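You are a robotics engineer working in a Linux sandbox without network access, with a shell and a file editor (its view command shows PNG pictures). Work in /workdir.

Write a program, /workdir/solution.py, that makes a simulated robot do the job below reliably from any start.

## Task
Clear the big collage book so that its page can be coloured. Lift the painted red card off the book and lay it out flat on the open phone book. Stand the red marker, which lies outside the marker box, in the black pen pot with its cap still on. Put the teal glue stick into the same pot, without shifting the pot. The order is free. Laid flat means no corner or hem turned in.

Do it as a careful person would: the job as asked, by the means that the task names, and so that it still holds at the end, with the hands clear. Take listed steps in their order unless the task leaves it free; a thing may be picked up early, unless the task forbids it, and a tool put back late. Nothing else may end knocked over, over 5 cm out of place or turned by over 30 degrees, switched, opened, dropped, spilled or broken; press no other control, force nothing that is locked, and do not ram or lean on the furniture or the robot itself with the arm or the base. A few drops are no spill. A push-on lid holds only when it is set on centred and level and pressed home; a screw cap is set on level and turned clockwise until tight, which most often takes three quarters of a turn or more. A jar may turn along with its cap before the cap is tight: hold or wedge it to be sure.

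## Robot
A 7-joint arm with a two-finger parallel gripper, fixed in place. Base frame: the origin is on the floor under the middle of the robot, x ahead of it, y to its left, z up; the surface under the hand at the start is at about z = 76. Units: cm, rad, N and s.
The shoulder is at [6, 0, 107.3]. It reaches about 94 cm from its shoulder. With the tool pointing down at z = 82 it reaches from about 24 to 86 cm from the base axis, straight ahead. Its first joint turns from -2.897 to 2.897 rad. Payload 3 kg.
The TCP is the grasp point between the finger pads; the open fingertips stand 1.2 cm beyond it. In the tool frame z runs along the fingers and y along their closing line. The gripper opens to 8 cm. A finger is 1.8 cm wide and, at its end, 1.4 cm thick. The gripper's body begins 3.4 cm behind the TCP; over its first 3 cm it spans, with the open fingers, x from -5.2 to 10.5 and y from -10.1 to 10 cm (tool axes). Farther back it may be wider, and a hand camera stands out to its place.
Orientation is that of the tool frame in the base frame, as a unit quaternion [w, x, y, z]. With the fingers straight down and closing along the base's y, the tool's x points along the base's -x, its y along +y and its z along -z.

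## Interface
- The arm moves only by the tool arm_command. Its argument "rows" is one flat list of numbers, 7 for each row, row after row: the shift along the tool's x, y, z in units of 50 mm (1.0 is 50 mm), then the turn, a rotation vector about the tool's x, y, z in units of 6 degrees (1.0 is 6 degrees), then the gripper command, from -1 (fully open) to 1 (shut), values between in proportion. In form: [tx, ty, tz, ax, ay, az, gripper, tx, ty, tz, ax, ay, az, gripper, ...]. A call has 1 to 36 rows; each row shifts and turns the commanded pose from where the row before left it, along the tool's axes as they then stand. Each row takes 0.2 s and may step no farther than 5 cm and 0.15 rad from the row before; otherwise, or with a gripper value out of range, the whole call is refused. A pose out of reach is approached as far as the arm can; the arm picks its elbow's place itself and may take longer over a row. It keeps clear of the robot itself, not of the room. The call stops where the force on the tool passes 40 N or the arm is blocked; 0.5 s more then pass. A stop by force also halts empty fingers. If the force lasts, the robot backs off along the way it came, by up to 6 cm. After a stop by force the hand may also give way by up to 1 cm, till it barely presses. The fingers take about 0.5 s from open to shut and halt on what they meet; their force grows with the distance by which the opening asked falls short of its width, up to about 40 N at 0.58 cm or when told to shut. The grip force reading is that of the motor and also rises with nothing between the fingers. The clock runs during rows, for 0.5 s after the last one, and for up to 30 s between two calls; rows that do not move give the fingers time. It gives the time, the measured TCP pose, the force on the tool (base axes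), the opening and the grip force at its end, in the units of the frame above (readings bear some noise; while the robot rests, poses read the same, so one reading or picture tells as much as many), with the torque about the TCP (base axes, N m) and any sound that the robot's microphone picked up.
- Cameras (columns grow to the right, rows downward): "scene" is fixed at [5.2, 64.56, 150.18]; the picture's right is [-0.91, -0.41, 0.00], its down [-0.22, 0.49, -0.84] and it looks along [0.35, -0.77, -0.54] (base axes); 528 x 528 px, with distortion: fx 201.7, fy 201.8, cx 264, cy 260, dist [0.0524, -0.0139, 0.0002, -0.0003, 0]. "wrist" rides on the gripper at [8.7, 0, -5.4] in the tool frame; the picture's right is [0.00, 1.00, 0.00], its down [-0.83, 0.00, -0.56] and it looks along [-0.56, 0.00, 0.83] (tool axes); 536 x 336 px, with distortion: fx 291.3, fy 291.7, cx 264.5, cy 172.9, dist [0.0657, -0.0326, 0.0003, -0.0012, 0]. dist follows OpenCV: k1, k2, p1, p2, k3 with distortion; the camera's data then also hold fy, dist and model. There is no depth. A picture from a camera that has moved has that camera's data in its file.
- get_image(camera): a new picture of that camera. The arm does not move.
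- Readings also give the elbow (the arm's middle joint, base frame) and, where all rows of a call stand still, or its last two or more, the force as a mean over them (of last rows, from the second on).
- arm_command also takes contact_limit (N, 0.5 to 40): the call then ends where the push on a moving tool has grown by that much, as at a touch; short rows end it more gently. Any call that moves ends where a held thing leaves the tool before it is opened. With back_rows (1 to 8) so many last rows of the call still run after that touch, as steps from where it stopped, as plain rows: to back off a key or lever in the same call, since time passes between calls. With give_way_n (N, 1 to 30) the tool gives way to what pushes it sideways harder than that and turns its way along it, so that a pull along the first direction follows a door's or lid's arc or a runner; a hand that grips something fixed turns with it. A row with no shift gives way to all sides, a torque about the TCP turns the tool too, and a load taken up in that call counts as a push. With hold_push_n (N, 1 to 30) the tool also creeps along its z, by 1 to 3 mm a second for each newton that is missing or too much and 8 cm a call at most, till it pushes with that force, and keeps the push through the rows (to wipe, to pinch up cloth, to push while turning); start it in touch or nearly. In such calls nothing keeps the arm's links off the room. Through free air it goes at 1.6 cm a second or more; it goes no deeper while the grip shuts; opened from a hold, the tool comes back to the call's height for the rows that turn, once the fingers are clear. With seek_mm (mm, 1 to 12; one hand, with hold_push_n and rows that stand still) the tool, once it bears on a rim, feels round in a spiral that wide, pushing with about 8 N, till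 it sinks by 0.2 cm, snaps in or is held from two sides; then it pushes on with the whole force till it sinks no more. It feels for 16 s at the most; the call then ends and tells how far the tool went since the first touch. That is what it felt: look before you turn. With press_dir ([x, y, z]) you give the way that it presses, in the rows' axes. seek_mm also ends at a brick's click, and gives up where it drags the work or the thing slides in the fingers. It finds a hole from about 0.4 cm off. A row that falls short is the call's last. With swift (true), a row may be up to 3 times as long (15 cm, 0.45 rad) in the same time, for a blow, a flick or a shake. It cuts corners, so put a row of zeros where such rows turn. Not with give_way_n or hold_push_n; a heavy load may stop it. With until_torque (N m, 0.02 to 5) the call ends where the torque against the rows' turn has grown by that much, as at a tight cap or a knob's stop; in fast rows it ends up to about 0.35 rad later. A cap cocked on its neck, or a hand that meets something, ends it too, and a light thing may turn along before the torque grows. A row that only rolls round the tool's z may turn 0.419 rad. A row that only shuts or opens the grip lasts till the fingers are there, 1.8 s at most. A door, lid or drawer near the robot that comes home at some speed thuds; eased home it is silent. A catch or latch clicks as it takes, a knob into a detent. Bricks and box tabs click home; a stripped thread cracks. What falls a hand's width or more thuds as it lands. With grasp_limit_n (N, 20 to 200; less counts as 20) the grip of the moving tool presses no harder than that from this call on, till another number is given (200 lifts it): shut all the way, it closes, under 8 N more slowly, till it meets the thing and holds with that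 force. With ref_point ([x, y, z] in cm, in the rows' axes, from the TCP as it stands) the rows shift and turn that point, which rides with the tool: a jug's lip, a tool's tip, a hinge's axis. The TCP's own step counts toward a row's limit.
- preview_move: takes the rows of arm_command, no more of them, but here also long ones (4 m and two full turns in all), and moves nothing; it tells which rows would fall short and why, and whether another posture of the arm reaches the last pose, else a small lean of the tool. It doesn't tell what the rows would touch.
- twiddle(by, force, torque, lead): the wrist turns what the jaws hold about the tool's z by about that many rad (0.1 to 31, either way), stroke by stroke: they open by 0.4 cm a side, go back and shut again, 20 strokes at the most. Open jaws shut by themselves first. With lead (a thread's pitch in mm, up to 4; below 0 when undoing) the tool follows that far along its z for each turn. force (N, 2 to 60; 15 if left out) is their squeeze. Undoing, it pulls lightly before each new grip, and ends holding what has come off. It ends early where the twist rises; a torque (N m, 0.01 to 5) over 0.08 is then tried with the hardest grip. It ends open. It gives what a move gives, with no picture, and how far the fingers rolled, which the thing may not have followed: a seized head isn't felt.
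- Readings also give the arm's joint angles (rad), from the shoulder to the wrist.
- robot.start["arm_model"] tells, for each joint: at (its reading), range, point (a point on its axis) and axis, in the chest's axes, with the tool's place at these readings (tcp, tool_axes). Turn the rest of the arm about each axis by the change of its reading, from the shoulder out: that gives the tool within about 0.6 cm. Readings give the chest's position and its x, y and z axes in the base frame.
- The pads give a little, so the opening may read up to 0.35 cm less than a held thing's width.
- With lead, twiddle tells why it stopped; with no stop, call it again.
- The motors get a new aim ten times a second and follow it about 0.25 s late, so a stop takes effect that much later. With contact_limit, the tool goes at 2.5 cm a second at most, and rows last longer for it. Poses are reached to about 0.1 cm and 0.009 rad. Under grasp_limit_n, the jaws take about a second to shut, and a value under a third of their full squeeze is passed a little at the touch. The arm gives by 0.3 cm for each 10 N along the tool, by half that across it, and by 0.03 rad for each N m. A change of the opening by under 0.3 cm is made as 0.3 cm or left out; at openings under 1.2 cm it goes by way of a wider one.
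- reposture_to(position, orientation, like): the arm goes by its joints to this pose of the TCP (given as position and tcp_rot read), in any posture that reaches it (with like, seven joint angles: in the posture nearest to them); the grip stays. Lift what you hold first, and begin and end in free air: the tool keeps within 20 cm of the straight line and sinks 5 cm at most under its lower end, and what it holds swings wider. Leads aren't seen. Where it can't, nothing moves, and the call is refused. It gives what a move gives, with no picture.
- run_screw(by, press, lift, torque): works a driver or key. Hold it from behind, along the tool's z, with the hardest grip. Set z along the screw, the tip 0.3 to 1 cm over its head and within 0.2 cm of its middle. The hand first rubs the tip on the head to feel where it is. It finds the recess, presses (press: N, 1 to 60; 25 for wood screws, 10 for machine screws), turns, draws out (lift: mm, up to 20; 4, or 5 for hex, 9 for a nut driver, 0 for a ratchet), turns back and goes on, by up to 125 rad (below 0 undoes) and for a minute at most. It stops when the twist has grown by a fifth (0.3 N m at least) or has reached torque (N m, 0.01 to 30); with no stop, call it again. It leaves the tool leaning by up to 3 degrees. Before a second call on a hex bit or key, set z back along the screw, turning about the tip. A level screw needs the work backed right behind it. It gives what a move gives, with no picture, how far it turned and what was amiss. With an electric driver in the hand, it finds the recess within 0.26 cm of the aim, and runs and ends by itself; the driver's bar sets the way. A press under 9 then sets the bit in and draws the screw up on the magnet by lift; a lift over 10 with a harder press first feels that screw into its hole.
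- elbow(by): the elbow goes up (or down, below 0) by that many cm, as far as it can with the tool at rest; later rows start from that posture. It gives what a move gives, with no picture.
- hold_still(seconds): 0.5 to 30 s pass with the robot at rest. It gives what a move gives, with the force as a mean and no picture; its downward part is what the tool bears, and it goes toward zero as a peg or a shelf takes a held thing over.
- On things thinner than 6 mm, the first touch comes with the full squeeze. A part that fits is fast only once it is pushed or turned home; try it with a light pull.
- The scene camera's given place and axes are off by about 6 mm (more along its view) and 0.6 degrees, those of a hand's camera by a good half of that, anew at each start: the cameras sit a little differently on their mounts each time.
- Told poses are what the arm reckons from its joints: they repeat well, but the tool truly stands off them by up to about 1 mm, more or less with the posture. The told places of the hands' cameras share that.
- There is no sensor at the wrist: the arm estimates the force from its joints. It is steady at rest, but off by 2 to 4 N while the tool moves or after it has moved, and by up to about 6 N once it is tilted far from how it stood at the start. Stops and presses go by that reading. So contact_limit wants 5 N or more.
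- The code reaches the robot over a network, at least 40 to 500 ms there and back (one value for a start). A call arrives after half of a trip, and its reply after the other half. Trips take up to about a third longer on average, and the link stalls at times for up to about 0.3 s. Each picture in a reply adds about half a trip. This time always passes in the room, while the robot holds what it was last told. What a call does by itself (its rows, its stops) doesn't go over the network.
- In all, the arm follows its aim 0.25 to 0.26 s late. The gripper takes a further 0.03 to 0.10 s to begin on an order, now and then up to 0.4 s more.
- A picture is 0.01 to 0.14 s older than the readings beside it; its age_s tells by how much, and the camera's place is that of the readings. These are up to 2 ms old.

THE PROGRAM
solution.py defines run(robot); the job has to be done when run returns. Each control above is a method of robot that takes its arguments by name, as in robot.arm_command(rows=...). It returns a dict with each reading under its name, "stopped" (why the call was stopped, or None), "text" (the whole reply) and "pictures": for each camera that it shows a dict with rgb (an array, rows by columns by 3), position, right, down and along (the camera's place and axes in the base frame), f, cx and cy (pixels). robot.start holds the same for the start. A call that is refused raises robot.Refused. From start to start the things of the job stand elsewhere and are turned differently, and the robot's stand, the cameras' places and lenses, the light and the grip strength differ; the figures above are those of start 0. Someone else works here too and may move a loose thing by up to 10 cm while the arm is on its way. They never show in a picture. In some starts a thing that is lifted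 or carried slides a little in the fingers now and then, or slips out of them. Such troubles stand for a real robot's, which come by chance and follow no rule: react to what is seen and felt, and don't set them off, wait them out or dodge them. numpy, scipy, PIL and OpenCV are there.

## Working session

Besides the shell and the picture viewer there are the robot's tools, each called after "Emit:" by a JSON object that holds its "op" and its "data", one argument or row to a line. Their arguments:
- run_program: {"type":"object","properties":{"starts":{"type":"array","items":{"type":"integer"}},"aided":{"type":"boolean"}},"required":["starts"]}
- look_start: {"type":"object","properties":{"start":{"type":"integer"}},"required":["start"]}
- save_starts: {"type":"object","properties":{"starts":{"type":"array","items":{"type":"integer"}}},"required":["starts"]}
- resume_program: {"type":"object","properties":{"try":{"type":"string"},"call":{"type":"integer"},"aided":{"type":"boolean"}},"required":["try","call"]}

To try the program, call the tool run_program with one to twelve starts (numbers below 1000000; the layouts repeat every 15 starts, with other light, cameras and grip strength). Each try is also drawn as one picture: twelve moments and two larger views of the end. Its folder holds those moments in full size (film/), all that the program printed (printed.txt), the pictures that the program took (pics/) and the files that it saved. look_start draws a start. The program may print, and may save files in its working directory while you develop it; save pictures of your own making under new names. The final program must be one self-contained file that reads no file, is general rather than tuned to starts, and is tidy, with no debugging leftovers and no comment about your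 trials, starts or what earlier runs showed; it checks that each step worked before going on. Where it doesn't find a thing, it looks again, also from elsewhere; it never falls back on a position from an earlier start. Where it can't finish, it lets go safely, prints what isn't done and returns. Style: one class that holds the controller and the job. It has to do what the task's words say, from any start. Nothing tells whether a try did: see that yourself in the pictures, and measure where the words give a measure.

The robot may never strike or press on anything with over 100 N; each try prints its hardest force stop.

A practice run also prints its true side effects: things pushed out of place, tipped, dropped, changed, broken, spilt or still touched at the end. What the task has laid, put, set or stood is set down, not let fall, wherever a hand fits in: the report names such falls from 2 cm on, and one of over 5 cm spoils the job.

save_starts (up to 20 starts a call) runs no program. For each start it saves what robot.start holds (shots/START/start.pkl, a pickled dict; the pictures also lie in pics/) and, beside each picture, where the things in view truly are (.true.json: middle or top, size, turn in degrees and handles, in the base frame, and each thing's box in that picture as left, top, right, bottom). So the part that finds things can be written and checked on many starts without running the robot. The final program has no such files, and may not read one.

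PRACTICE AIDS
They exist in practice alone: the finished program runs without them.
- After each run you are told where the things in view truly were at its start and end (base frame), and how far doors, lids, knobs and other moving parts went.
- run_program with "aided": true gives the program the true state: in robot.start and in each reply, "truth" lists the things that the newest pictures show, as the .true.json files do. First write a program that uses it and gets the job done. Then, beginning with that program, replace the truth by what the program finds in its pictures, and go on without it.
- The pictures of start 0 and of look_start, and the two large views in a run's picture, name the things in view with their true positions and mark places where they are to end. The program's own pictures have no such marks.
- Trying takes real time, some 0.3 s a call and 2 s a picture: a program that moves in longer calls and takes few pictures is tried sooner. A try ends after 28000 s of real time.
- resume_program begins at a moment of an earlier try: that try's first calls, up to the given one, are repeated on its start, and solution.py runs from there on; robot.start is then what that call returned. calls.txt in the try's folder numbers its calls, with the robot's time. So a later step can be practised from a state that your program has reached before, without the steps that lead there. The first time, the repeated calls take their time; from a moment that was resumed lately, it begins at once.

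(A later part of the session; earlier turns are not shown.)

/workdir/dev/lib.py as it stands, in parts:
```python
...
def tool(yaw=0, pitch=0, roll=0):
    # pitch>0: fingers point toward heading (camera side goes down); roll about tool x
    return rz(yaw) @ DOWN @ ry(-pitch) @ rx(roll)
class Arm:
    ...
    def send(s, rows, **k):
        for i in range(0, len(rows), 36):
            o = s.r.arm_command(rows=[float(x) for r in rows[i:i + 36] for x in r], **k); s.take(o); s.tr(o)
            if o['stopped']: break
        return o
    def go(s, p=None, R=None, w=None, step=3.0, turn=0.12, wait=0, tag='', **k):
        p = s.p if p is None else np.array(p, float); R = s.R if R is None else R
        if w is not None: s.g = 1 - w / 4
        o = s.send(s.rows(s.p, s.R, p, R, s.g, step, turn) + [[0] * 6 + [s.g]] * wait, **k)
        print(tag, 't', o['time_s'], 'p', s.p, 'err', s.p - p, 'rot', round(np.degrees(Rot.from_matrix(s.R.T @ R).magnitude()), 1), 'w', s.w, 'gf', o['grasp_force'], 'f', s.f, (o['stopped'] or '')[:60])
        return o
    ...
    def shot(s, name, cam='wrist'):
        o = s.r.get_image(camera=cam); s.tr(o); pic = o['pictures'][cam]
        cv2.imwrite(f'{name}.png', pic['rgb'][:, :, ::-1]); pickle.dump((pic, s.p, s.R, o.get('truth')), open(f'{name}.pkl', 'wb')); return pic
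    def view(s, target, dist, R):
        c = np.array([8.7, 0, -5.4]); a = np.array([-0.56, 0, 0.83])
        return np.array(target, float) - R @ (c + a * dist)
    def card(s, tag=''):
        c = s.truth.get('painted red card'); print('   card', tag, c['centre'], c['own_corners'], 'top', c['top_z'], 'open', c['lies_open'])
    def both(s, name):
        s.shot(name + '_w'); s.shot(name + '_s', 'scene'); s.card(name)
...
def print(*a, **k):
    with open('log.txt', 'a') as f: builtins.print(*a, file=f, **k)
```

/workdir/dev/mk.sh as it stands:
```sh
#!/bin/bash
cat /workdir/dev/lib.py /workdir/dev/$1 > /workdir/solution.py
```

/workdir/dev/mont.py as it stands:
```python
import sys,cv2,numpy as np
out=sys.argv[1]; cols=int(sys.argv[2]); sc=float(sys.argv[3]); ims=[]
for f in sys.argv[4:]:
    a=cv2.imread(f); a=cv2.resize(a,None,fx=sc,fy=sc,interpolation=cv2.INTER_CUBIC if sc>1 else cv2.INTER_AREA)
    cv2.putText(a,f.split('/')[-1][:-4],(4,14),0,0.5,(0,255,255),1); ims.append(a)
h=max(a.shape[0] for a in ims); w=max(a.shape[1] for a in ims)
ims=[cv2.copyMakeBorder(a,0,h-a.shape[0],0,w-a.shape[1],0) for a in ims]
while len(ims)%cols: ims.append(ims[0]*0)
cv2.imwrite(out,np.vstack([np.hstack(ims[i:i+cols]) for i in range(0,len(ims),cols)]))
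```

Emit:
{"op": "run_program", "data": {
  "starts": [1],
  "aided": true
}}

```text
start 1: the program ran to its end; ended at 49 s after 39 calls; force stops 0; side effects: none; picture: runs/007_start1/film.png
truly, at the start (base frame, cm): painted red card middle [65.0, 38.2, 78.2], its own corners [[57.9, 48.1, 78.1], [58.0, 28.1, 78.1], [72.2, 28.3, 78.1], [72.0, 48.2, 78.1]], 100% lying open; open phone book top [65.1, 14.6, 77.0], turned -90.0 degrees; red marker middle [42.0, 55.0, 76.9], turned -87.0 degrees; teal glue stick middle [83.6, 23.8, 77.3], turned 153.0 degrees; pen pot middle [36.4, 29.1, 80.9], turned -146.0 degrees
truly, at the end (base frame, cm): painted red card middle [65.1, 38.3, 78.2], its own corners [[57.8, 48.1, 78.1], [58.2, 28.1, 78.0], [72.4, 28.4, 78.2], [71.9, 48.4, 78.2]], 100% lying open; open phone book top [65.1, 14.6, 77.0], turned -90.0 degrees; red marker middle [42.0, 55.0, 76.9], turned -87.0 degrees; pen pot middle [36.4, 29.1, 80.9], turned -146.0 degrees; quilt page of the glue book middle [65.7, 38.6, 78.1], turned to 0.1 degrees (shut 0.0, open 180.0); big glue book middle [66.3, 38.7, 77.1], turned -90.0 degrees; green cutting mat middle [69.8, 35.0, 76.1], turned -90.0 degrees; tuck flap of the marker box middle [61.1, 46.2, 78.8], turned to 94.0 degrees (shut 0.0, open 90.0); lid of the marker box middle [61.0, 47.8, 78.4], turned to 74.1 degrees (shut 0.0, open 180.0); cap of the teal marker middle [65.7, 51.1, 79.0], turned 0.0 degrees; cap of the pink marker middle [61.8, 51.0, 79.0], turned 1.0 degrees; cap of the yellow marker middle [67.5, 51.1, 79.0], turned 1.0 degrees; cap of the brown marker middle [60.0, 51.0, 79.0], turned 0.0 degrees; cap of the black marker middle [69.5, 51.2, 79.0],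 turned -179.0 degrees; old phone book middle [65.5, 15.5, 77.0], turned -90.0 degrees; cap of the purple marker middle [58.3, 51.0, 79.0], turned -179.0 degrees
truly, parts that move: quilt page of the glue book turns from 0 (shut) to 180 (open) degrees: -0 at the start, -0 to 0.1 on the way, 0.1 at the end; second page of the glue book turns from 0 (shut) to 180 (open) degrees: -0 at the start, -0 to -0 on the way, 0 at the end; third page of the glue book turns from 0 (shut) to 180 (open) degrees: -0 at the start, -0 to -0 on the way, -0 at the end; tuck flap of the marker box turns from 0 (shut) to 90 (open) degrees: 94 at the start, 94 to 94 on the way, 94 at the end; lid of the marker box turns from 0 (shut) to 180 (open) degrees: 74 at the start, 74 to 74.1 on the way, 74.1 at the end
```

```bash
cd /workdir; d=$(ls -d runs/*|tail -1); cut -c1-130 $d/log.txt | sed 's/ err \[[^]]*\] rot [0-9.]*//; s/\[\[.*\]\]//';  python3 dev/mont.py dev/m.png 3 1 $d/d?.png
```

```text
== drag [65, 37] [-0.6, 0] 2 3
 t 3.7 p [65.01 37.04 82.09] w 3.02 gf 0.0 f [ 0.9  0.2 -0.2] 
 t 4.7 p [65.03 36.99 79.96] w 3.02 gf 0.2 f [-0.2 -1.  -0.2] 
 t 7.4 p [65.01 37.02 79.4 ] w 3.02 gf 0.1 f [-0.2 -1.   1.9] stopped in row 9: the force on the tool
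 t 8.9 p [64.43 37.   79.44] w 3.02 gf 0.1 f [ 0.1 -1.9 -0.5] 
   card  [65.1, 38.3, 78.2]  top 78.3 open 1.0
 t 11.2 p [63.94 36.98 79.37] w 3.02 gf 0.0 f [ 3.5 -1.8  2.4] 
   card  [65.0, 38.3, 78.2]  top 78.3 open 1.0
 t 13.4 p [63.24 36.98 79.4 ] w 3.02 gf 0.1 f [ 2.  -0.4  1.7] 
   card  [65.0, 38.3, 78.2]  top 78.3 open 1.0
 t 15.6 p [63.16 36.98 82.24] w 3.02 gf 0.1 f [-0.1 -1.  -0.1] 
== drag [64, 37] [0.6, 0] 4 0
 t 17.2 p [64.03 36.98 81.94] w 0.0 gf 22.0 f [-0.1 -0.8 -1.8] 
 t 18.4 p [63.98 36.94 79.94] w 0.0 gf 21.1 f [-1.1  0.  -0.3] 
 t 21.5 p [64.04 37.03 79.4 ] w 0.0 gf 21.4 f [-0.7 -1.  -0.1] stopped in row 11: the force on the to
 t 23.0 p [64.58 37.03 79.37] w 0.0 gf 21.4 f [-5.5 -0.5  7.2] 
   card  [65.1, 38.3, 78.2]  top 78.3 open 1.0
 t 24.9 p [65.19 37.02 79.38] w 0.0 gf 21.1 f [-3.9  0.1  3.4] 
   card  [65.1, 38.3, 78.2]  top 78.3 open 1.0
 t 26.9 p [65.79 37.01 79.36] w 0.0 gf 21.9 f [-4.7 -1.5  4.1] 
   card  [65.1, 38.3, 78.2]  top 78.3 open 1.0
 t 28.9 p [65.78 36.97 82.16] w 0.0 gf 21.8 f [ 0.4  0.4 -1.2] 
== drag [65, 37] [0, -0.6] 3 3
 t 30.4 p [65.06 37.03 82.1 ] w 3.0 gf 0.0 f [ 1.2  0.  -0.2] 
 t 31.5 p [65.02 37.   79.89] w 3.0 gf 0.1 f [-1.  -0.3  0.5] 
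 t 34.3 p [64.98 37.   79.41] w 3.0 gf 0.1 f [ 0.2 -0.1  0.7] stopped in row 10: the force on the 
 t 35.9 p [64.99 36.55 79.38] w 2.98 gf 0.1 f [-1.   1.9  3.3] 
   card  [65.1, 38.3, 78.2]  top 78.3 open 1.0
 t 38.0 p [64.97 35.86 79.38] w 3.0 gf 0.1 f [-1.   0.1  2.4] 
   card  [65.1, 38.3, 78.2]  top 78.3 open 1.0
 t 40.1 p [65.05 35.31 79.37] w 2.94 gf 0.1 f [-0.1  2.8  3.5] 
   card  [65.1, 38.3, 78.2]  top 78.4 open 1.0
 t 42.3 p [65.   34.62 79.4 ] w 2.96 gf 0.1 f [-0.4  2.7  3.6] 
   card  [65.1, 38.3, 78.2]  top 78.4 open 1.0
 t 44.4 p [65.   34.03 79.38] w 2.98 gf 0.0 f [2.  0.6 2.6] 
   card  [65.1, 38.3, 78.2]  top 78.4 open 1.0
 t 46.5 p [64.98 33.57 79.37] w 2.96 gf 0.0 f [1.6 3.4 2.9] 
   card  [65.1, 38.3, 78.2]  top 78.4 open 1.0
 t 48.7 p [64.96 33.43 82.1 ] w 3.0 gf 0.0 f [ 0.  -1.9 -1. ] 
```

View /workdir/dev/m.png

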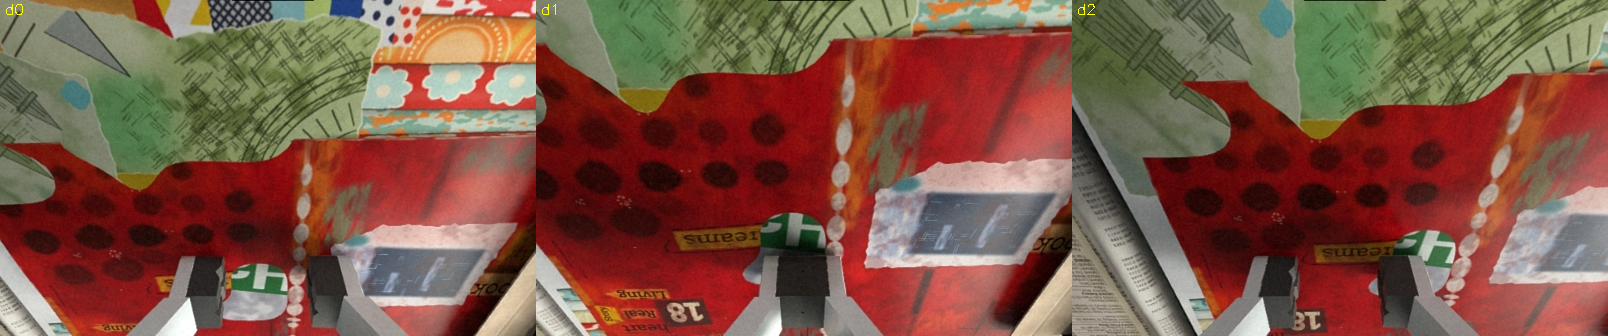

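```bash
cd /workdir; cat > dev/e6.py <<'E'
def run(robot):
    a = Arm(robot)
    def push(p, d, n, push, R):
        print('== push', p, d, push)
        a.go([*p, 82], R, w=0); a.go([*p, 79.9], R)
        a.go([*p, 78.5], R, contact_limit=5, step=0.08)
        for i in range(n):
            a.go(a.p + [*d, 0], R, step=0.25, hold_push_n=push); a.shot('last'); a.card()
        a.shot(f'd{a.n}'); a.n += 1
        a.go(a.p + [0, 0, 3])
    push([73.9, 37], [-1, 0], 3, 3, tool(0))
    x = a.truth['painted red card']['centre'][0]
    push([x - 7.1 - 2.2, 37], [1, 0], 3, 3, tool(90))
    a.go(a.p + [0, 0, 8]); a.go(a.view([65, 38, 78], 24, tool(0, -20)), tool(0, -20)); a.shot('d2')
    c = robot.start['pictures']['scene']; p = c['position'] + 13 * c['along']; print(p, c['along'])
    a.go([45, 45, 110], tool(40), w=2)
    a.go(p, tool(0)); a.shot('f0', 'scene')
    a.go(p, tool(90)); a.shot('f1', 'scene')
E
dev/mk.sh e6.py
```

```text
(no output)
```

Emit:
{"op": "run_program", "data": {
  "starts": [5],
  "aided": true
}}

```text
start 5: the program ran to its end; ended at 45 s after 30 calls; force stops 0; side effects: none; picture: runs/008_start5/film.png
truly, at the start (base frame, cm): painted red card middle [65.0, 38.2, 78.2], its own corners [[57.9, 48.1, 78.1], [58.0, 28.1, 78.1], [72.2, 28.3, 78.1], [72.0, 48.2, 78.1]], 100% lying open; open phone book top [65.1, 14.6, 77.0], turned -90.0 degrees; red marker middle [42.0, 55.0, 76.9], turned -87.0 degrees; pot top [36.9, 39.6, 76.4], turned -145.0 degrees; teal glue stick middle [83.6, 23.8, 77.3], turned 153.0 degrees; pen pot middle [36.9, 39.6, 80.9], turned -145.0 degrees; cap of the green marker middle [52.6, 50.9, 79.0], turned -179.0 degrees; cap of the blue marker middle [54.4, 51.0, 79.0], turned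 0.0 degrees; cap of the orange marker middle [56.2, 51.0, 79.0], turned 1.0 degrees; tuck flap of the marker box middle [61.0, 46.2, 78.8], turned to 94.0 degrees (shut 0.0, open 90.0); cap of the purple marker middle [58.2, 51.0, 79.0], turned -179.0 degrees; cap of the red marker middle [47.1, 55.0, 77.1], turned -87.0 degrees; lid of the marker box middle [61.0, 47.9, 78.4], turned to 74.0 degrees (shut 0.0, open 180.0); cap of the brown marker middle [60.0, 51.1, 79.0], turned 0.0 degrees; quilt page of the glue book middle [65.7, 38.7, 78.1], turned to -0.0 degrees (shut 0.0, open 180.0); second page of the glue book middle [65.7, 38.7, 78.0], turned to -0.0 degrees (shut 0.0, open 180.0)
truly, at the end (base frame, cm): painted red card middle [64.9, 38.6, 78.2], its own corners [[57.3, 48.3, 78.1], [58.3, 28.3, 78.1], [72.4, 29.0, 78.1], [71.5, 49.0, 78.1]], 100% lying open; red marker middle [42.0, 55.0, 76.9], turned -87.0 degrees; pen pot middle [36.9, 39.6, 80.9], turned -145.0 degrees
truly, parts that move: tuck flap of the marker box turns from 0 (shut) to 90 (open) degrees: 94 at the start, 94 to 94 on the way, 94 at the end; lid of the marker box turns from 0 (shut) to 180 (open) degrees: 74 at the start, 74 to 74 on the way, 74 at the end; quilt page of the glue book turns from 0 (shut) to 180 (open) degrees: -0 at the start, -0 to -0 on the way, -0 at the end; second page of the glue book turns from 0 (shut) to 180 (open) degrees: -0 at the start, -0 to -0 on the way, -0 at the end; third page of the glue book turns from 0 (shut) to 180 (open) degrees: -0 at the start, -0 to -0 on the way, -0 at the end
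```

```bash
cd /workdir; d=$(ls -d runs/*|tail -1); cut -c1-170 $d/log.txt | sed 's/ err \[[^]]*\] rot [0-9.]*//';  python3 dev/mont.py dev/m.png 3 1 $d/d?.png $d/f?.png
```

```text
== push [73.9, 37] [-1, 0] 3
 t 3.7 p [73.85 37.02 82.  ] w 0.0 gf 23.9 f [ 2.2 -0.8  1.9] 
 t 4.8 p [73.9  36.97 79.87] w 0.0 gf 24.0 f [1.4 0.1 0.3] 
 t 7.6 p [73.89 36.98 79.41] w 0.0 gf 24.0 f [1.8 0.2 1.5] stopped in row 10: the force on the tool changed by as much 
 t 9.2 p [72.94 36.98 79.39] w 0.0 gf 24.2 f [ 3.4 -0.1  4.1] 
   card  [64.8, 38.2, 78.2] [[57.6, 48.2, 78.1], [57.8, 28.2, 78.1], [71.9, 28.3, 78.1], [71.8, 48.3, 78.1]] top 78.4 open 1.0
 t 11.2 p [71.92 36.98 79.39] w 0.0 gf 24.8 f [2.4 0.1 2.8] 
   card  [63.8, 38.3, 78.2] [[56.7, 48.4, 78.1], [56.6, 28.4, 78.1], [70.8, 28.3, 78.1], [70.9, 48.3, 78.1]] top 78.4 open 1.0
 t 13.2 p [70.91 37.   79.4 ] w 0.0 gf 24.4 f [ 3.2 -1.2  3. ] 
   card  [62.8, 38.4, 78.2] [[55.8, 48.4, 78.1], [55.6, 28.4, 78.1], [69.8, 28.3, 78.1], [70.0, 48.3, 78.1]] top 78.4 open 1.0
 t 15.2 p [70.86 36.94 82.28] w 0.0 gf 23.9 f [ 1.4  0.3 -0.2] 
== push [53.4, 37] [1, 0] 3
 t 18.8 p [53.47 36.91 82.06] w 0.0 gf 23.7 f [ 2.4 -0.3  0.1] 
 t 19.7 p [53.31 37.05 79.88] w 0.0 gf 24.5 f [ 2.3 -0.9  1.7] 
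 t 22.8 p [53.43 37.06 79.41] w 0.0 gf 23.8 f [ 1.8 -1.4  1.1] stopped in row 11: the force on the tool changed by as much 
 t 24.3 p [54.4  37.05 79.4 ] w 0.0 gf 24.3 f [-1.5 -1.7  4.6] 
   card  [62.9, 38.4, 78.2] [[55.8, 48.4, 78.1], [55.8, 28.4, 78.1], [69.9, 28.4, 78.1], [70.0, 48.4, 78.1]] top 78.4 open 1.0
 t 26.3 p [55.43 37.1  79.38] w 0.0 gf 24.1 f [-1.4 -1.   4.3] 
   card  [63.9, 38.6, 78.2] [[56.5, 48.4, 78.1], [57.1, 28.4, 78.1], [71.2, 28.8, 78.1], [70.7, 48.8, 78.1]] top 78.4 open 1.0
 t 28.3 p [56.4  37.06 79.4 ] w 0.0 gf 24.4 f [-2.6 -0.9  4.2] 
   card  [64.8, 38.6, 78.2] [[57.3, 48.3, 78.1], [58.2, 28.3, 78.1], [72.4, 29.0, 78.1], [71.5, 49.0, 78.1]] top 78.4 open 1.0
 t 30.1 p [56.43 37.   82.32] w 0.0 gf 24.1 f [ 1.8 -0.6  0.9] 
 t 31.5 p [56.37 37.04 90.32] w 0.0 gf 24.5 f [ 1.3 -0.3 -0.7] 
 t 35.0 p [65.51 38.07 93.34] w 0.0 gf 23.9 f [1.4 0.3 0.1] 
[ 30.09  60.33 124.63] [ 0.6  -0.34 -0.73]
 t 38.4 p [ 45.07  44.88 110.07] w 1.98 gf 0.2 f [ 0.1 -0.2 -0.1] 
 t 41.0 p [ 30.1   60.33 124.69] w 1.98 gf 0.1 f [ 0.8 -0.9  0.7] 
 t 45.0 p [ 30.13  60.32 124.71] w 1.98 gf 0.0 f [ 0.6 -0.5  0.3] 
```

View /workdir/dev/m.png

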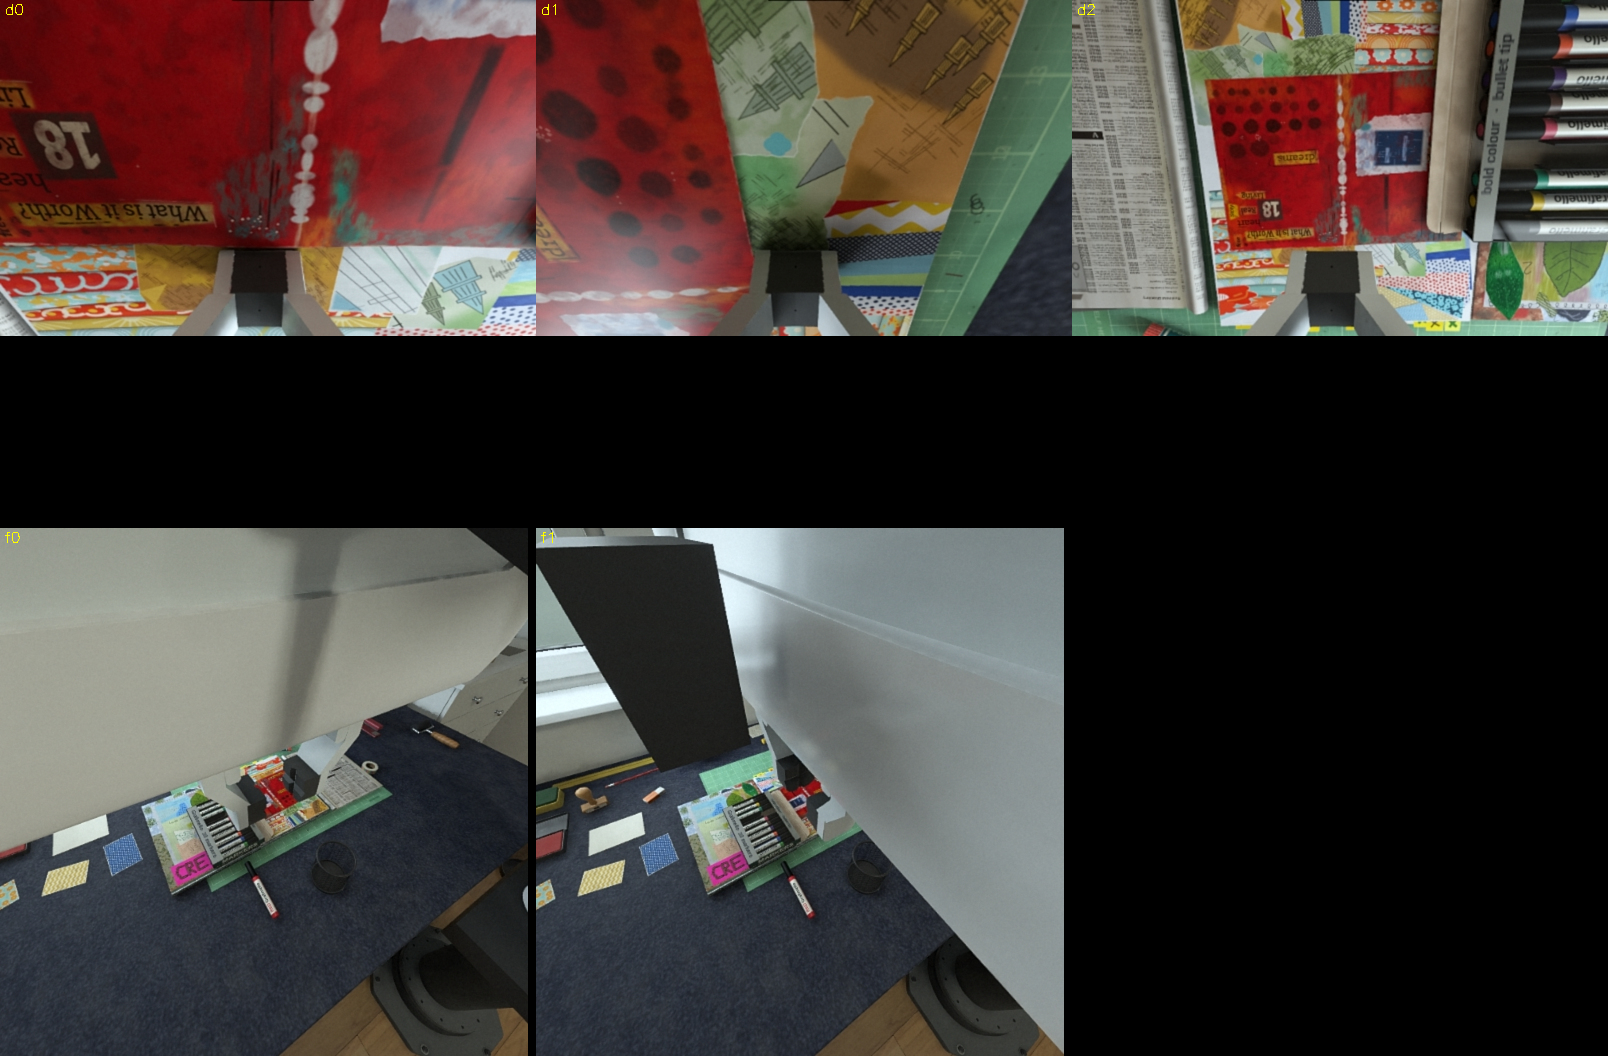

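```bash
cd /workdir; cat >> dev/lib.py <<'E'
def scoop_pose(C, head, th, w, s, flip=False):
    R = tool(head + 90, 0, th) if flip else tool(head - 90, 0, -th)
    n = -R[:, 1] if flip else R[:, 1]
    return np.array(C, float) + n * w / 2 - R[:, 2] * (1.23 - s), R
def path(a, poses, tag='', **k):
    rows = []; p, R = a.p, a.R
    for q, Q, w in poses:
        a.g = 1 - w / 4; rows += a.rows(p, R, q, Q, a.g); p, R = q, Q
    o = a.send(rows, **k); print(tag, 't', o['time_s'], 'p', a.p, 'err', a.p - p, 'rot', round(np.degrees(Rot.from_matrix(a.R.T @ R).magnitude()), 1), 'w', a.w, 'gf', o['grasp_force'], 'f', a.f, (o['stopped'] or '')[:90])
E
cat > dev/e7.py <<'E'
def run(robot):
    a = Arm(robot); R = tool(0)
    a.go([73.7, 39.3, 83], R, w=8); a.go([73.7, 39.3, 79.9], R)
    a.go([73.7, 39.3, 78.5], R, contact_limit=5, step=0.08)
    a.go(a.p + [-0.6, 0, 0], R, step=0.25, hold_push_n=3)
    for i in range(4):
        a.go(a.p + [-2.5, -1.25, 0], R, step=0.25, hold_push_n=3); a.shot('last'); a.card()
    a.go(a.p + [0.3, 0, 3]); a.go(a.p + [0, 0, 8])
    a.go(a.view([55, 34, 78], 24, tool(0, -20)), tool(0, -20)); a.both('a')
    R = tool(90, 30); a.go(a.view([50, 24, 78], 16, R), R); a.both('b')
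    a.go(a.p + [0, 0, 10]); a.go([50, 34, 95], tool(0))
E
dev/mk.sh e7.py
cat > dev/show.sh <<'E'
#!/bin/bash
cd /workdir; d=$(ls -dt runs/*/|head -1); echo $d; cut -c1-190 $d/log.txt | sed 's/ err \[[^]]*\] rot 0\.[0-9]*//' | tail -${1:-40}; ls $d/*_w.png >/dev/null 2>&1 && python3 dev/mont.py dev/m.png 3 1 $(ls -tr $d/*_w.png | sort)
E
chmod +x dev/show.sh
```

```text
(no output)
```

Emit:
{"op": "run_program", "data": {
  "starts": [10],
  "aided": true
}}

```text
start 10: the program ran to its end; ended at 32 s after 22 calls; force stops 0; side effects: none; picture: runs/009_start10/film.png
truly, at the start (base frame, cm): painted red card middle [65.0, 38.2, 78.2], its own corners [[57.9, 48.1, 78.1], [58.0, 28.1, 78.1], [72.2, 28.3, 78.1], [72.0, 48.2, 78.1]], 100% lying open; open phone book top [65.1, 14.6, 77.0], turned -90.0 degrees; red marker middle [42.0, 55.0, 76.9], turned -87.0 degrees; pot top [35.3, 18.2, 76.4], turned 5.0 degrees; teal glue stick middle [83.6, 23.8, 77.3], turned 153.0 degrees; pen pot middle [35.3, 18.2, 80.9], turned 5.0 degrees; cap of the green marker middle [52.6, 50.9, 79.0], turned -179.0 degrees; cap of the blue marker middle [54.4, 51.0, 79.0], turned 0.0 degrees; cap of the orange marker middle [56.2, 51.0, 79.0], turned 1.0 degrees; tuck flap of the marker box middle [61.0, 46.2, 78.8], turned to 94.0 degrees (shut 0.0, open 90.0); cap of the purple marker middle [58.2, 51.0, 79.0], turned -179.0 degrees; cap of the brown marker middle [60.0, 51.1, 79.0], turned 0.0 degrees; cap of the red marker middle [47.1, 55.0, 77.1], turned -87.0 degrees; lid of the marker box middle [61.0, 47.9, 78.4], turned to 74.0 degrees (shut 0.0, open 180.0); green marker middle [52.5, 56.0, 78.9], turned -179.0 degrees; cap of the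 pink marker middle [61.8, 51.1, 79.0], turned 1.0 degrees
truly, at the end (base frame, cm): painted red card middle [54.9, 34.9, 78.2], its own corners [[47.8, 44.9, 77.9], [47.8, 25.0, 77.9], [62.0, 25.0, 78.0], [62.0, 44.9, 78.1]], 100% lying open; open phone book top [65.1, 14.6, 77.0], turned -90.0 degrees; red marker middle [42.0, 55.0, 76.9], turned -87.0 degrees; pot top [35.3, 18.2, 76.4], turned 5.0 degrees; teal glue stick middle [83.6, 23.8, 77.3], turned 153.0 degrees; pen pot middle [35.3, 18.2, 80.9], turned 5.0 degrees; cap of the green marker middle [52.5, 50.9, 79.0], turned -179.0 degrees; tuck flap of the marker box middle [61.0, 46.2, 78.8], turned to 94.0 degrees (shut 0.0, open 90.0); cap of the blue marker middle [54.5, 51.0, 79.0], turned 0.0 degrees; quilt page of the glue book middle [65.6, 38.6, 78.1], turned to -0.0 degrees (shut 0.0, open 180.0); second page of the glue book middle [65.6, 38.6, 78.0], turned to -0.0 degrees (shut 0.0, open 180.0); third page of the glue book middle [65.6, 38.6, 77.9], turned to -0.0 degrees (shut 0.0, open 180.0); cap of the orange marker middle [56.1, 51.0, 79.0], turned 1.0 degrees; lid of the marker box middle [61.0, 47.9, 78.4], turned to 74.0 degrees (shut 0.0, open 180.0); big glue book middle [66.2, 38.7, 77.1], turned -90.0 degrees; cap of the purple marker middle [58.2, 51.0, 79.0], turned -179.0 degrees
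truly, parts that move: tuck flap of the marker box turns from 0 (shut) to 90 (open) degrees: 94 at the start, 94 to 94 on the way, 94 at the end; lid of the marker box turns from 0 (shut) to 180 (open) degrees: 74 at the start, 74 to 74 on the way, 74 at the end; quilt page of the glue book turns from 0 (shut) to 180 (open) degrees: -0 at the start, -0 to -0 on the way, -0 at the end; second page of the glue book turns from 0 (shut) to 180 (open) degrees: -0 at the start, -0 to -0 on the way, -0 at the end; third page of the glue book turns from 0 (shut) to 180 (open) degrees: -0 at the start, -0 to -0 on the way, -0 at the end
```

```bash
cd /workdir; dev/show.sh; tail -5 $(ls -dt runs/*/|head -1)/calls.txt | cut -c1-150
```

```text
runs/009_start10/
 t 3.4 p [73.75 39.34 83.12] w 8.0 gf 0.3 f [-1.4 -0.3  0.1] 
 t 4.3 p [73.71 39.32 79.96] w 8.0 gf 0.0 f [0.4 0.9 0.5] 
 t 6.9 p [73.7  39.32 79.33] w 8.0 gf 0.0 f [-1.2  1.   1.7] stopped in row 10: the force on the tool changed by as much 
 t 8.1 p [73.17 39.22 79.34] w 8.0 gf 0.1 f [1.8 0.5 1. ] 
 t 11.1 p [70.59 38.09 79.31] w 8.0 gf 0.0 f [2.1 1.2 3.8] 
   card  [62.5, 37.6, 78.2] [[55.4, 47.6, 78.1], [55.4, 27.6, 78.1], [69.6, 27.6, 78.1], [69.6, 47.6, 78.1]] top 78.4 open 1.0
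 t 14.1 p [68.02 36.88 79.34] w 8.0 gf 0.1 f [1.9 2.1 3.1] 
   card  [59.9, 36.8, 78.2] [[52.9, 46.8, 78.1], [52.8, 26.8, 78.1], [67.0, 26.8, 78.1], [67.0, 46.8, 78.1]] top 78.4 open 1.0
 t 17.1 p [65.55 35.69 79.34] w 8.0 gf 0.0 f [2.3 2.4 3.8] 
   card  [57.5, 35.8, 78.2] [[50.4, 45.8, 78.1], [50.4, 25.8, 78.1], [64.5, 25.8, 78.1], [64.5, 45.8, 78.1]] top 78.4 open 1.0
 t 20.1 p [63.   34.48 79.32] w 8.0 gf 0.0 f [1.1 0.8 0.1] 
   card  [54.9, 35.0, 78.2] [[47.8, 45.0, 77.9], [47.8, 25.0, 77.9], [62.0, 25.0, 78.0], [62.0, 44.9, 78.1]] top 78.4 open 1.0
 t 21.3 p [63.34 34.43 82.3 ] w 8.0 gf 0.1 f [-2.2  0.5 -2. ] 
 t 22.4 p [63.31 34.48 90.36] w 8.0 gf 0.0 f [-1.5  1.3 -1.3] 
 t 23.6 p [55.59 34.02 93.23] w 8.0 gf 0.0 f [ 0.5  0.5 -1.4] 
   card a [54.9, 34.9, 78.2] [[47.8, 44.9, 77.9], [47.8, 25.0, 77.9], [62.0, 25.0, 78.0], [62.0, 44.9, 78.1]] top 78.4 open 1.0
 t 27.3 p [49.93 19.79 84.77] w 8.0 gf 0.1 f [-2.   0.6  0.2] 
   card b [54.9, 34.9, 78.2] [[47.8, 44.9, 77.9], [47.8, 25.0, 77.9], [62.0, 25.0, 78.0], [62.0, 44.9, 78.1]] top 78.4 open 1.0
 t 28.8 p [50.06 19.85 94.81] w 8.0 gf 0.1 f [-1.9  1.2 -1.9] 
 t 32.1 p [49.99 33.95 94.87] w 8.0 gf 0.0 f [-2.5  0.5 -0.3] 
18 27.3 s arm_command
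19 27.3 s get_image
20 27.4 s get_image
21 28.8 s arm_command
22 32.1 s arm_command
```

View /workdir/dev/m.png

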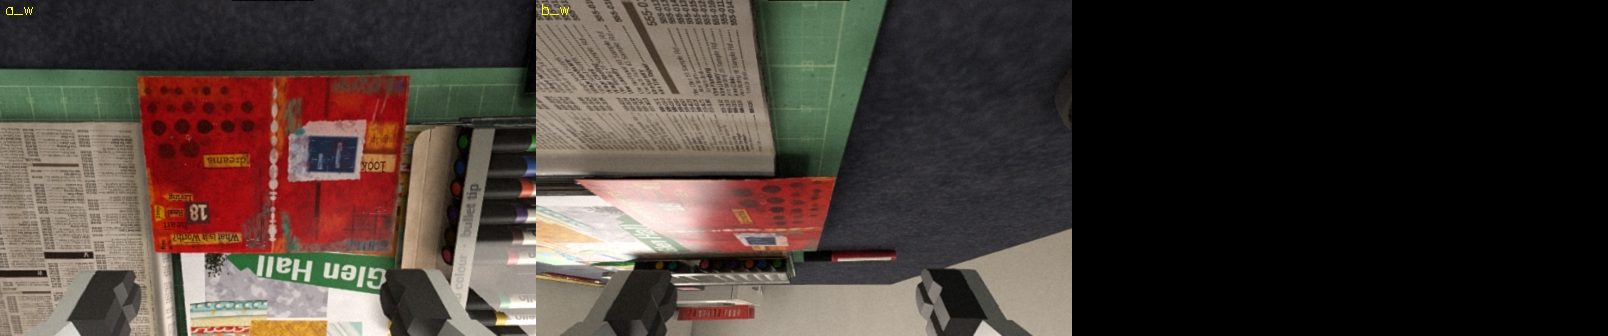

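```bash
cd /workdir; cat > dev/e8.py <<'E'
def run(robot):
    a = Arm(robot); a.g = -1
    E = np.array([47.8, 35, 77.95]); s = 0.85; w = 6
    p, R = scoop_pose(E + [-1.2, 0, 5], 0, 40, w, s); a.go(p, R, w=w)
    p, R = scoop_pose(E + [-1.2, 0, 0], 0, 40, w, s); a.go(p, R, step=0.5, contact_limit=5); a.go(p, R); a.both('a')
    p, R = scoop_pose(E + [0.1, 0, 0], 0, 40, w, s); a.go(p, R, step=0.3); a.both('b')
    def arc(phi): return E + [14.2 - 14.0 * np.cos(np.radians(phi)), 0, 14.0 * np.sin(np.radians(phi))]
    path(a, [(*scoop_pose(arc(f), 0, 40 + f * 1.2, w, s), w) for f in np.linspace(1, 10, 10)]); a.both('c')
    path(a, [(*scoop_pose(arc(f), 0, 40 + f * 1.2, w, s), w) for f in np.linspace(11, 22, 10)]); a.both('d')
    path(a, [(*scoop_pose(arc(22), 0, 66.4, x, s), x) for x in np.linspace(5.7, 0, 18)] + [(*scoop_pose(arc(22), 0, 66.4, 0, s), 0)] * 2); a.both('e')
    a.go(a.p + [0, 0, 4], step=0.5); a.both('f')
    a.go(a.p + [0, 0, 8], step=0.7); a.both('g')
E
dev/mk.sh e8.py
```

```text
(no output)
```

Emit:
{"op": "resume_program", "data": {
  "try": "runs/009_start10",
  "call": 22,
  "aided": true
}}

```text
start 10: the program ran to its end; ended at 57 s after 23 calls; force stops 0; side effects: none; picture: runs/010_start10/film.png
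truly, at the start (base frame, cm): painted red card middle [65.0, 38.2, 78.2], its own corners [[57.9, 48.1, 78.1], [58.0, 28.1, 78.1], [72.2, 28.3, 78.1], [72.0, 48.2, 78.1]], 100% lying open; open phone book top [65.1, 14.6, 77.0], turned -90.0 degrees; red marker middle [42.0, 55.0, 76.9], turned -87.0 degrees; pot top [35.3, 18.2, 76.4], turned 5.0 degrees; teal glue stick middle [83.6, 23.8, 77.3], turned 153.0 degrees; pen pot middle [35.3, 18.2, 80.9], turned 5.0 degrees; cap of the green marker middle [52.6, 50.9, 79.0], turned -179.0 degrees; cap of the blue marker middle [54.4, 51.0, 79.0], turned 0.0 degrees; cap of the orange marker middle [56.2, 51.0, 79.0], turned 1.0 degrees; tuck flap of the marker box middle [61.0, 46.2, 78.8], turned to 94.0 degrees (shut 0.0, open 90.0); cap of the purple marker middle [58.2, 51.0, 79.0], turned -179.0 degrees; cap of the brown marker middle [60.0, 51.1, 79.0], turned 0.0 degrees; cap of the red marker middle [47.1, 55.0, 77.1], turned -87.0 degrees; lid of the marker box middle [61.0, 47.9, 78.4], turned to 74.0 degrees (shut 0.0, open 180.0); green marker middle [52.5, 56.0, 78.9], turned -179.0 degrees; cap of the pink marker middle [61.8, 51.1, 79.0], turned 1.0 degrees
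truly, at the end (base frame, cm): painted red card middle [56.0, 34.9, 78.2], its own corners [[48.9, 44.9, 78.0], [48.9, 24.9, 78.0], [63.1, 24.9, 78.0], [63.1, 44.9, 78.1]], 100% lying open; open phone book top [65.1, 14.6, 77.0], turned -90.0 degrees; red marker middle [42.0, 55.0, 76.9], turned -87.0 degrees; teal glue stick middle [83.6, 23.8, 77.3], turned 153.0 degrees; pen pot middle [35.3, 18.2, 80.9], turned 5.0 degrees; cap of the green marker middle [52.5, 50.9, 79.0], turned -179.0 degrees; cap of the blue marker middle [54.5, 51.0, 79.0], turned 0.0 degrees; tuck flap of the marker box middle [61.0, 46.2, 78.8], turned to 94.0 degrees (shut 0.0, open 90.0); cap of the orange marker middle [56.1, 51.0, 79.0], turned 1.0 degrees; cap of the purple marker middle [58.2, 51.0, 79.0], turned -179.0 degrees; quilt page of the glue book middle [65.6, 38.6, 78.1], turned to -0.0 degrees (shut 0.0, open 180.0); lid of the marker box middle [61.0, 47.9, 78.4], turned to 74.1 degrees (shut 0.0, open 180.0); cap of the brown marker middle [60.1, 51.1, 79.0], turned 0.0 degrees; big glue book middle [66.2, 38.7, 77.1], turned -90.0 degrees; cap of the pink marker middle [61.7, 51.1, 79.0], turned 1.0 degrees; cap of the red marker middle [47.1, 55.0, 77.1], turned -87.0 degrees
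truly, parts that move: tuck flap of the marker box turns from 0 (shut) to 90 (open) degrees: 94 at the start, 94 to 94 on the way, 94 at the end; lid of the marker box turns from 0 (shut) to 180 (open) degrees: 74 at the start, 74 to 74.1 on the way, 74.1 at the end; quilt page of the glue book turns from 0 (shut) to 180 (open) degrees: -0 at the start, -0 to -0 on the way, -0 at the end; second page of the glue book turns from 0 (shut) to 180 (open) degrees: -0 at the start, -0 to -0 on the way, -0 at the end; third page of the glue book turns from 0 (shut) to 180 (open) degrees: -0 at the start, -0 to -0 on the way, -0 at the end
```

```bash
cd /workdir; dev/show.sh
```

```text
runs/010_start10/
 t 35.9 p [48.57 35.11 85.24] w 6.02 gf 0.0 f [-3.9  1.3 -0.6] 
 t 38.6 p [48.65 34.98 80.03] w 6.02 gf 0.0 f [-4.6  0.4  0.2] 
 t 39.4 p [48.62 35.06 80.26] w 6.02 gf 0.0 f [-2.7  1.5 -0.7] 
   card a [54.9, 34.9, 78.2] [[47.8, 44.9, 77.9], [47.8, 25.0, 77.9], [62.0, 25.0, 78.0], [62.0, 44.9, 78.1]] top 78.4 open 1.0
 t 41.1 p [49.97 34.97 80.11] w 5.98 gf 0.1 f [-2.4  1.9  1. ] 
   card b [54.9, 35.0, 78.2] [[47.9, 45.0, 77.9], [47.8, 25.0, 77.9], [62.0, 25.0, 78.0], [62.0, 44.9, 78.1]] top 78.4 open 1.0
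 t 43.8 p [49.82 34.99 82.88] w 6.02 gf 0.1 f [-1.8  1.7 -0.9] 
   card c [56.0, 34.9, 78.2] [[48.9, 44.9, 78.0], [48.9, 24.9, 78.0], [63.1, 24.9, 78.0], [63.1, 44.9, 78.1]] top 78.4 open 1.0
 t 46.5 p [49.93 35.   86.19] w 6.02 gf 0.1 f [-3.4  0.9 -1.6] 
   card d [56.0, 34.9, 78.2] [[48.9, 44.9, 78.0], [48.9, 24.9, 78.0], [63.1, 24.9, 78.0], [63.1, 44.9, 78.1]] top 78.4 open 1.0
 t 51.2 p [48.67 35.01 83.44] w 0.0 gf 20.6 f [0.6 0.7 5. ] 
   card e [56.0, 34.9, 78.2] [[48.9, 44.9, 78.0], [48.9, 24.9, 78.0], [63.1, 24.9, 78.0], [63.1, 44.9, 78.1]] top 78.4 open 1.0
 t 53.5 p [48.64 34.98 87.29] w 0.0 gf 19.9 f [-4.3  1.5 -2.5] 
   card f [56.0, 34.9, 78.2] [[48.9, 44.9, 78.0], [48.9, 24.9, 78.0], [63.1, 24.9, 78.0], [63.1, 44.9, 78.1]] top 78.4 open 1.0
 t 56.6 p [48.56 35.04 95.27] w 0.0 gf 20.3 f [-4.3  1.4 -2.5] 
   card g [56.0, 34.9, 78.2] [[48.9, 44.9, 78.0], [48.9, 24.9, 78.0], [63.1, 24.9, 78.0], [63.1, 44.9, 78.1]] top 78.4 open 1.0
```

View /workdir/dev/m.png

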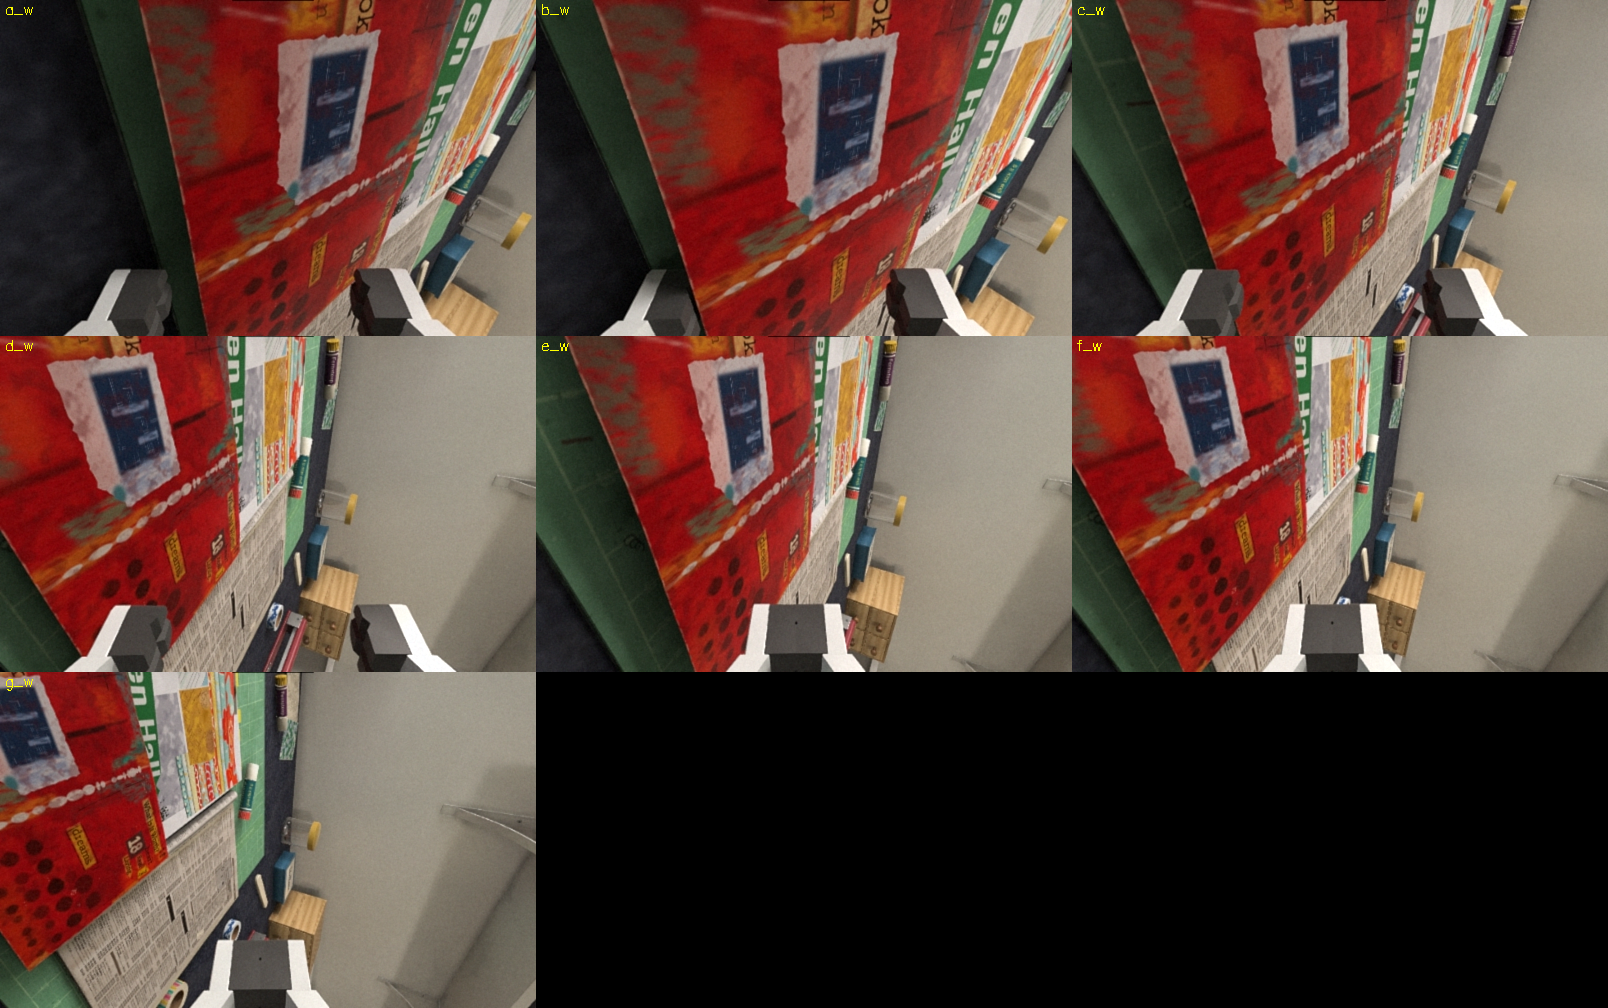

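```bash
cd /workdir; python3 - <<'E'
import cv2,numpy as np
def c(f,x0,x1,g=1.0):
    a=cv2.imread(f)[250:336,x0:x1].astype(np.float32)/255; a=a**g
    return cv2.resize((a*255).astype(np.uint8),None,fx=5,fy=5,interpolation=cv2.INTER_CUBIC)
cv2.imwrite('dev/m.png',np.vstack([np.hstack([c('runs/010_start10/d_w.png',80,190,.6),c('runs/010_start10/d_w.png',340,450,.6),c('runs/010_start10/b_w.png',100,210,.6)]),np.hstack([c('runs/004_start3/w_4_0_0.png',130,240,.7),c('runs/004_start3/w_4_0_0.png',300,410,.7),c('runs/003_start1/pot.png',70,180,.5)])]))
E
```

```text
(no output)
```

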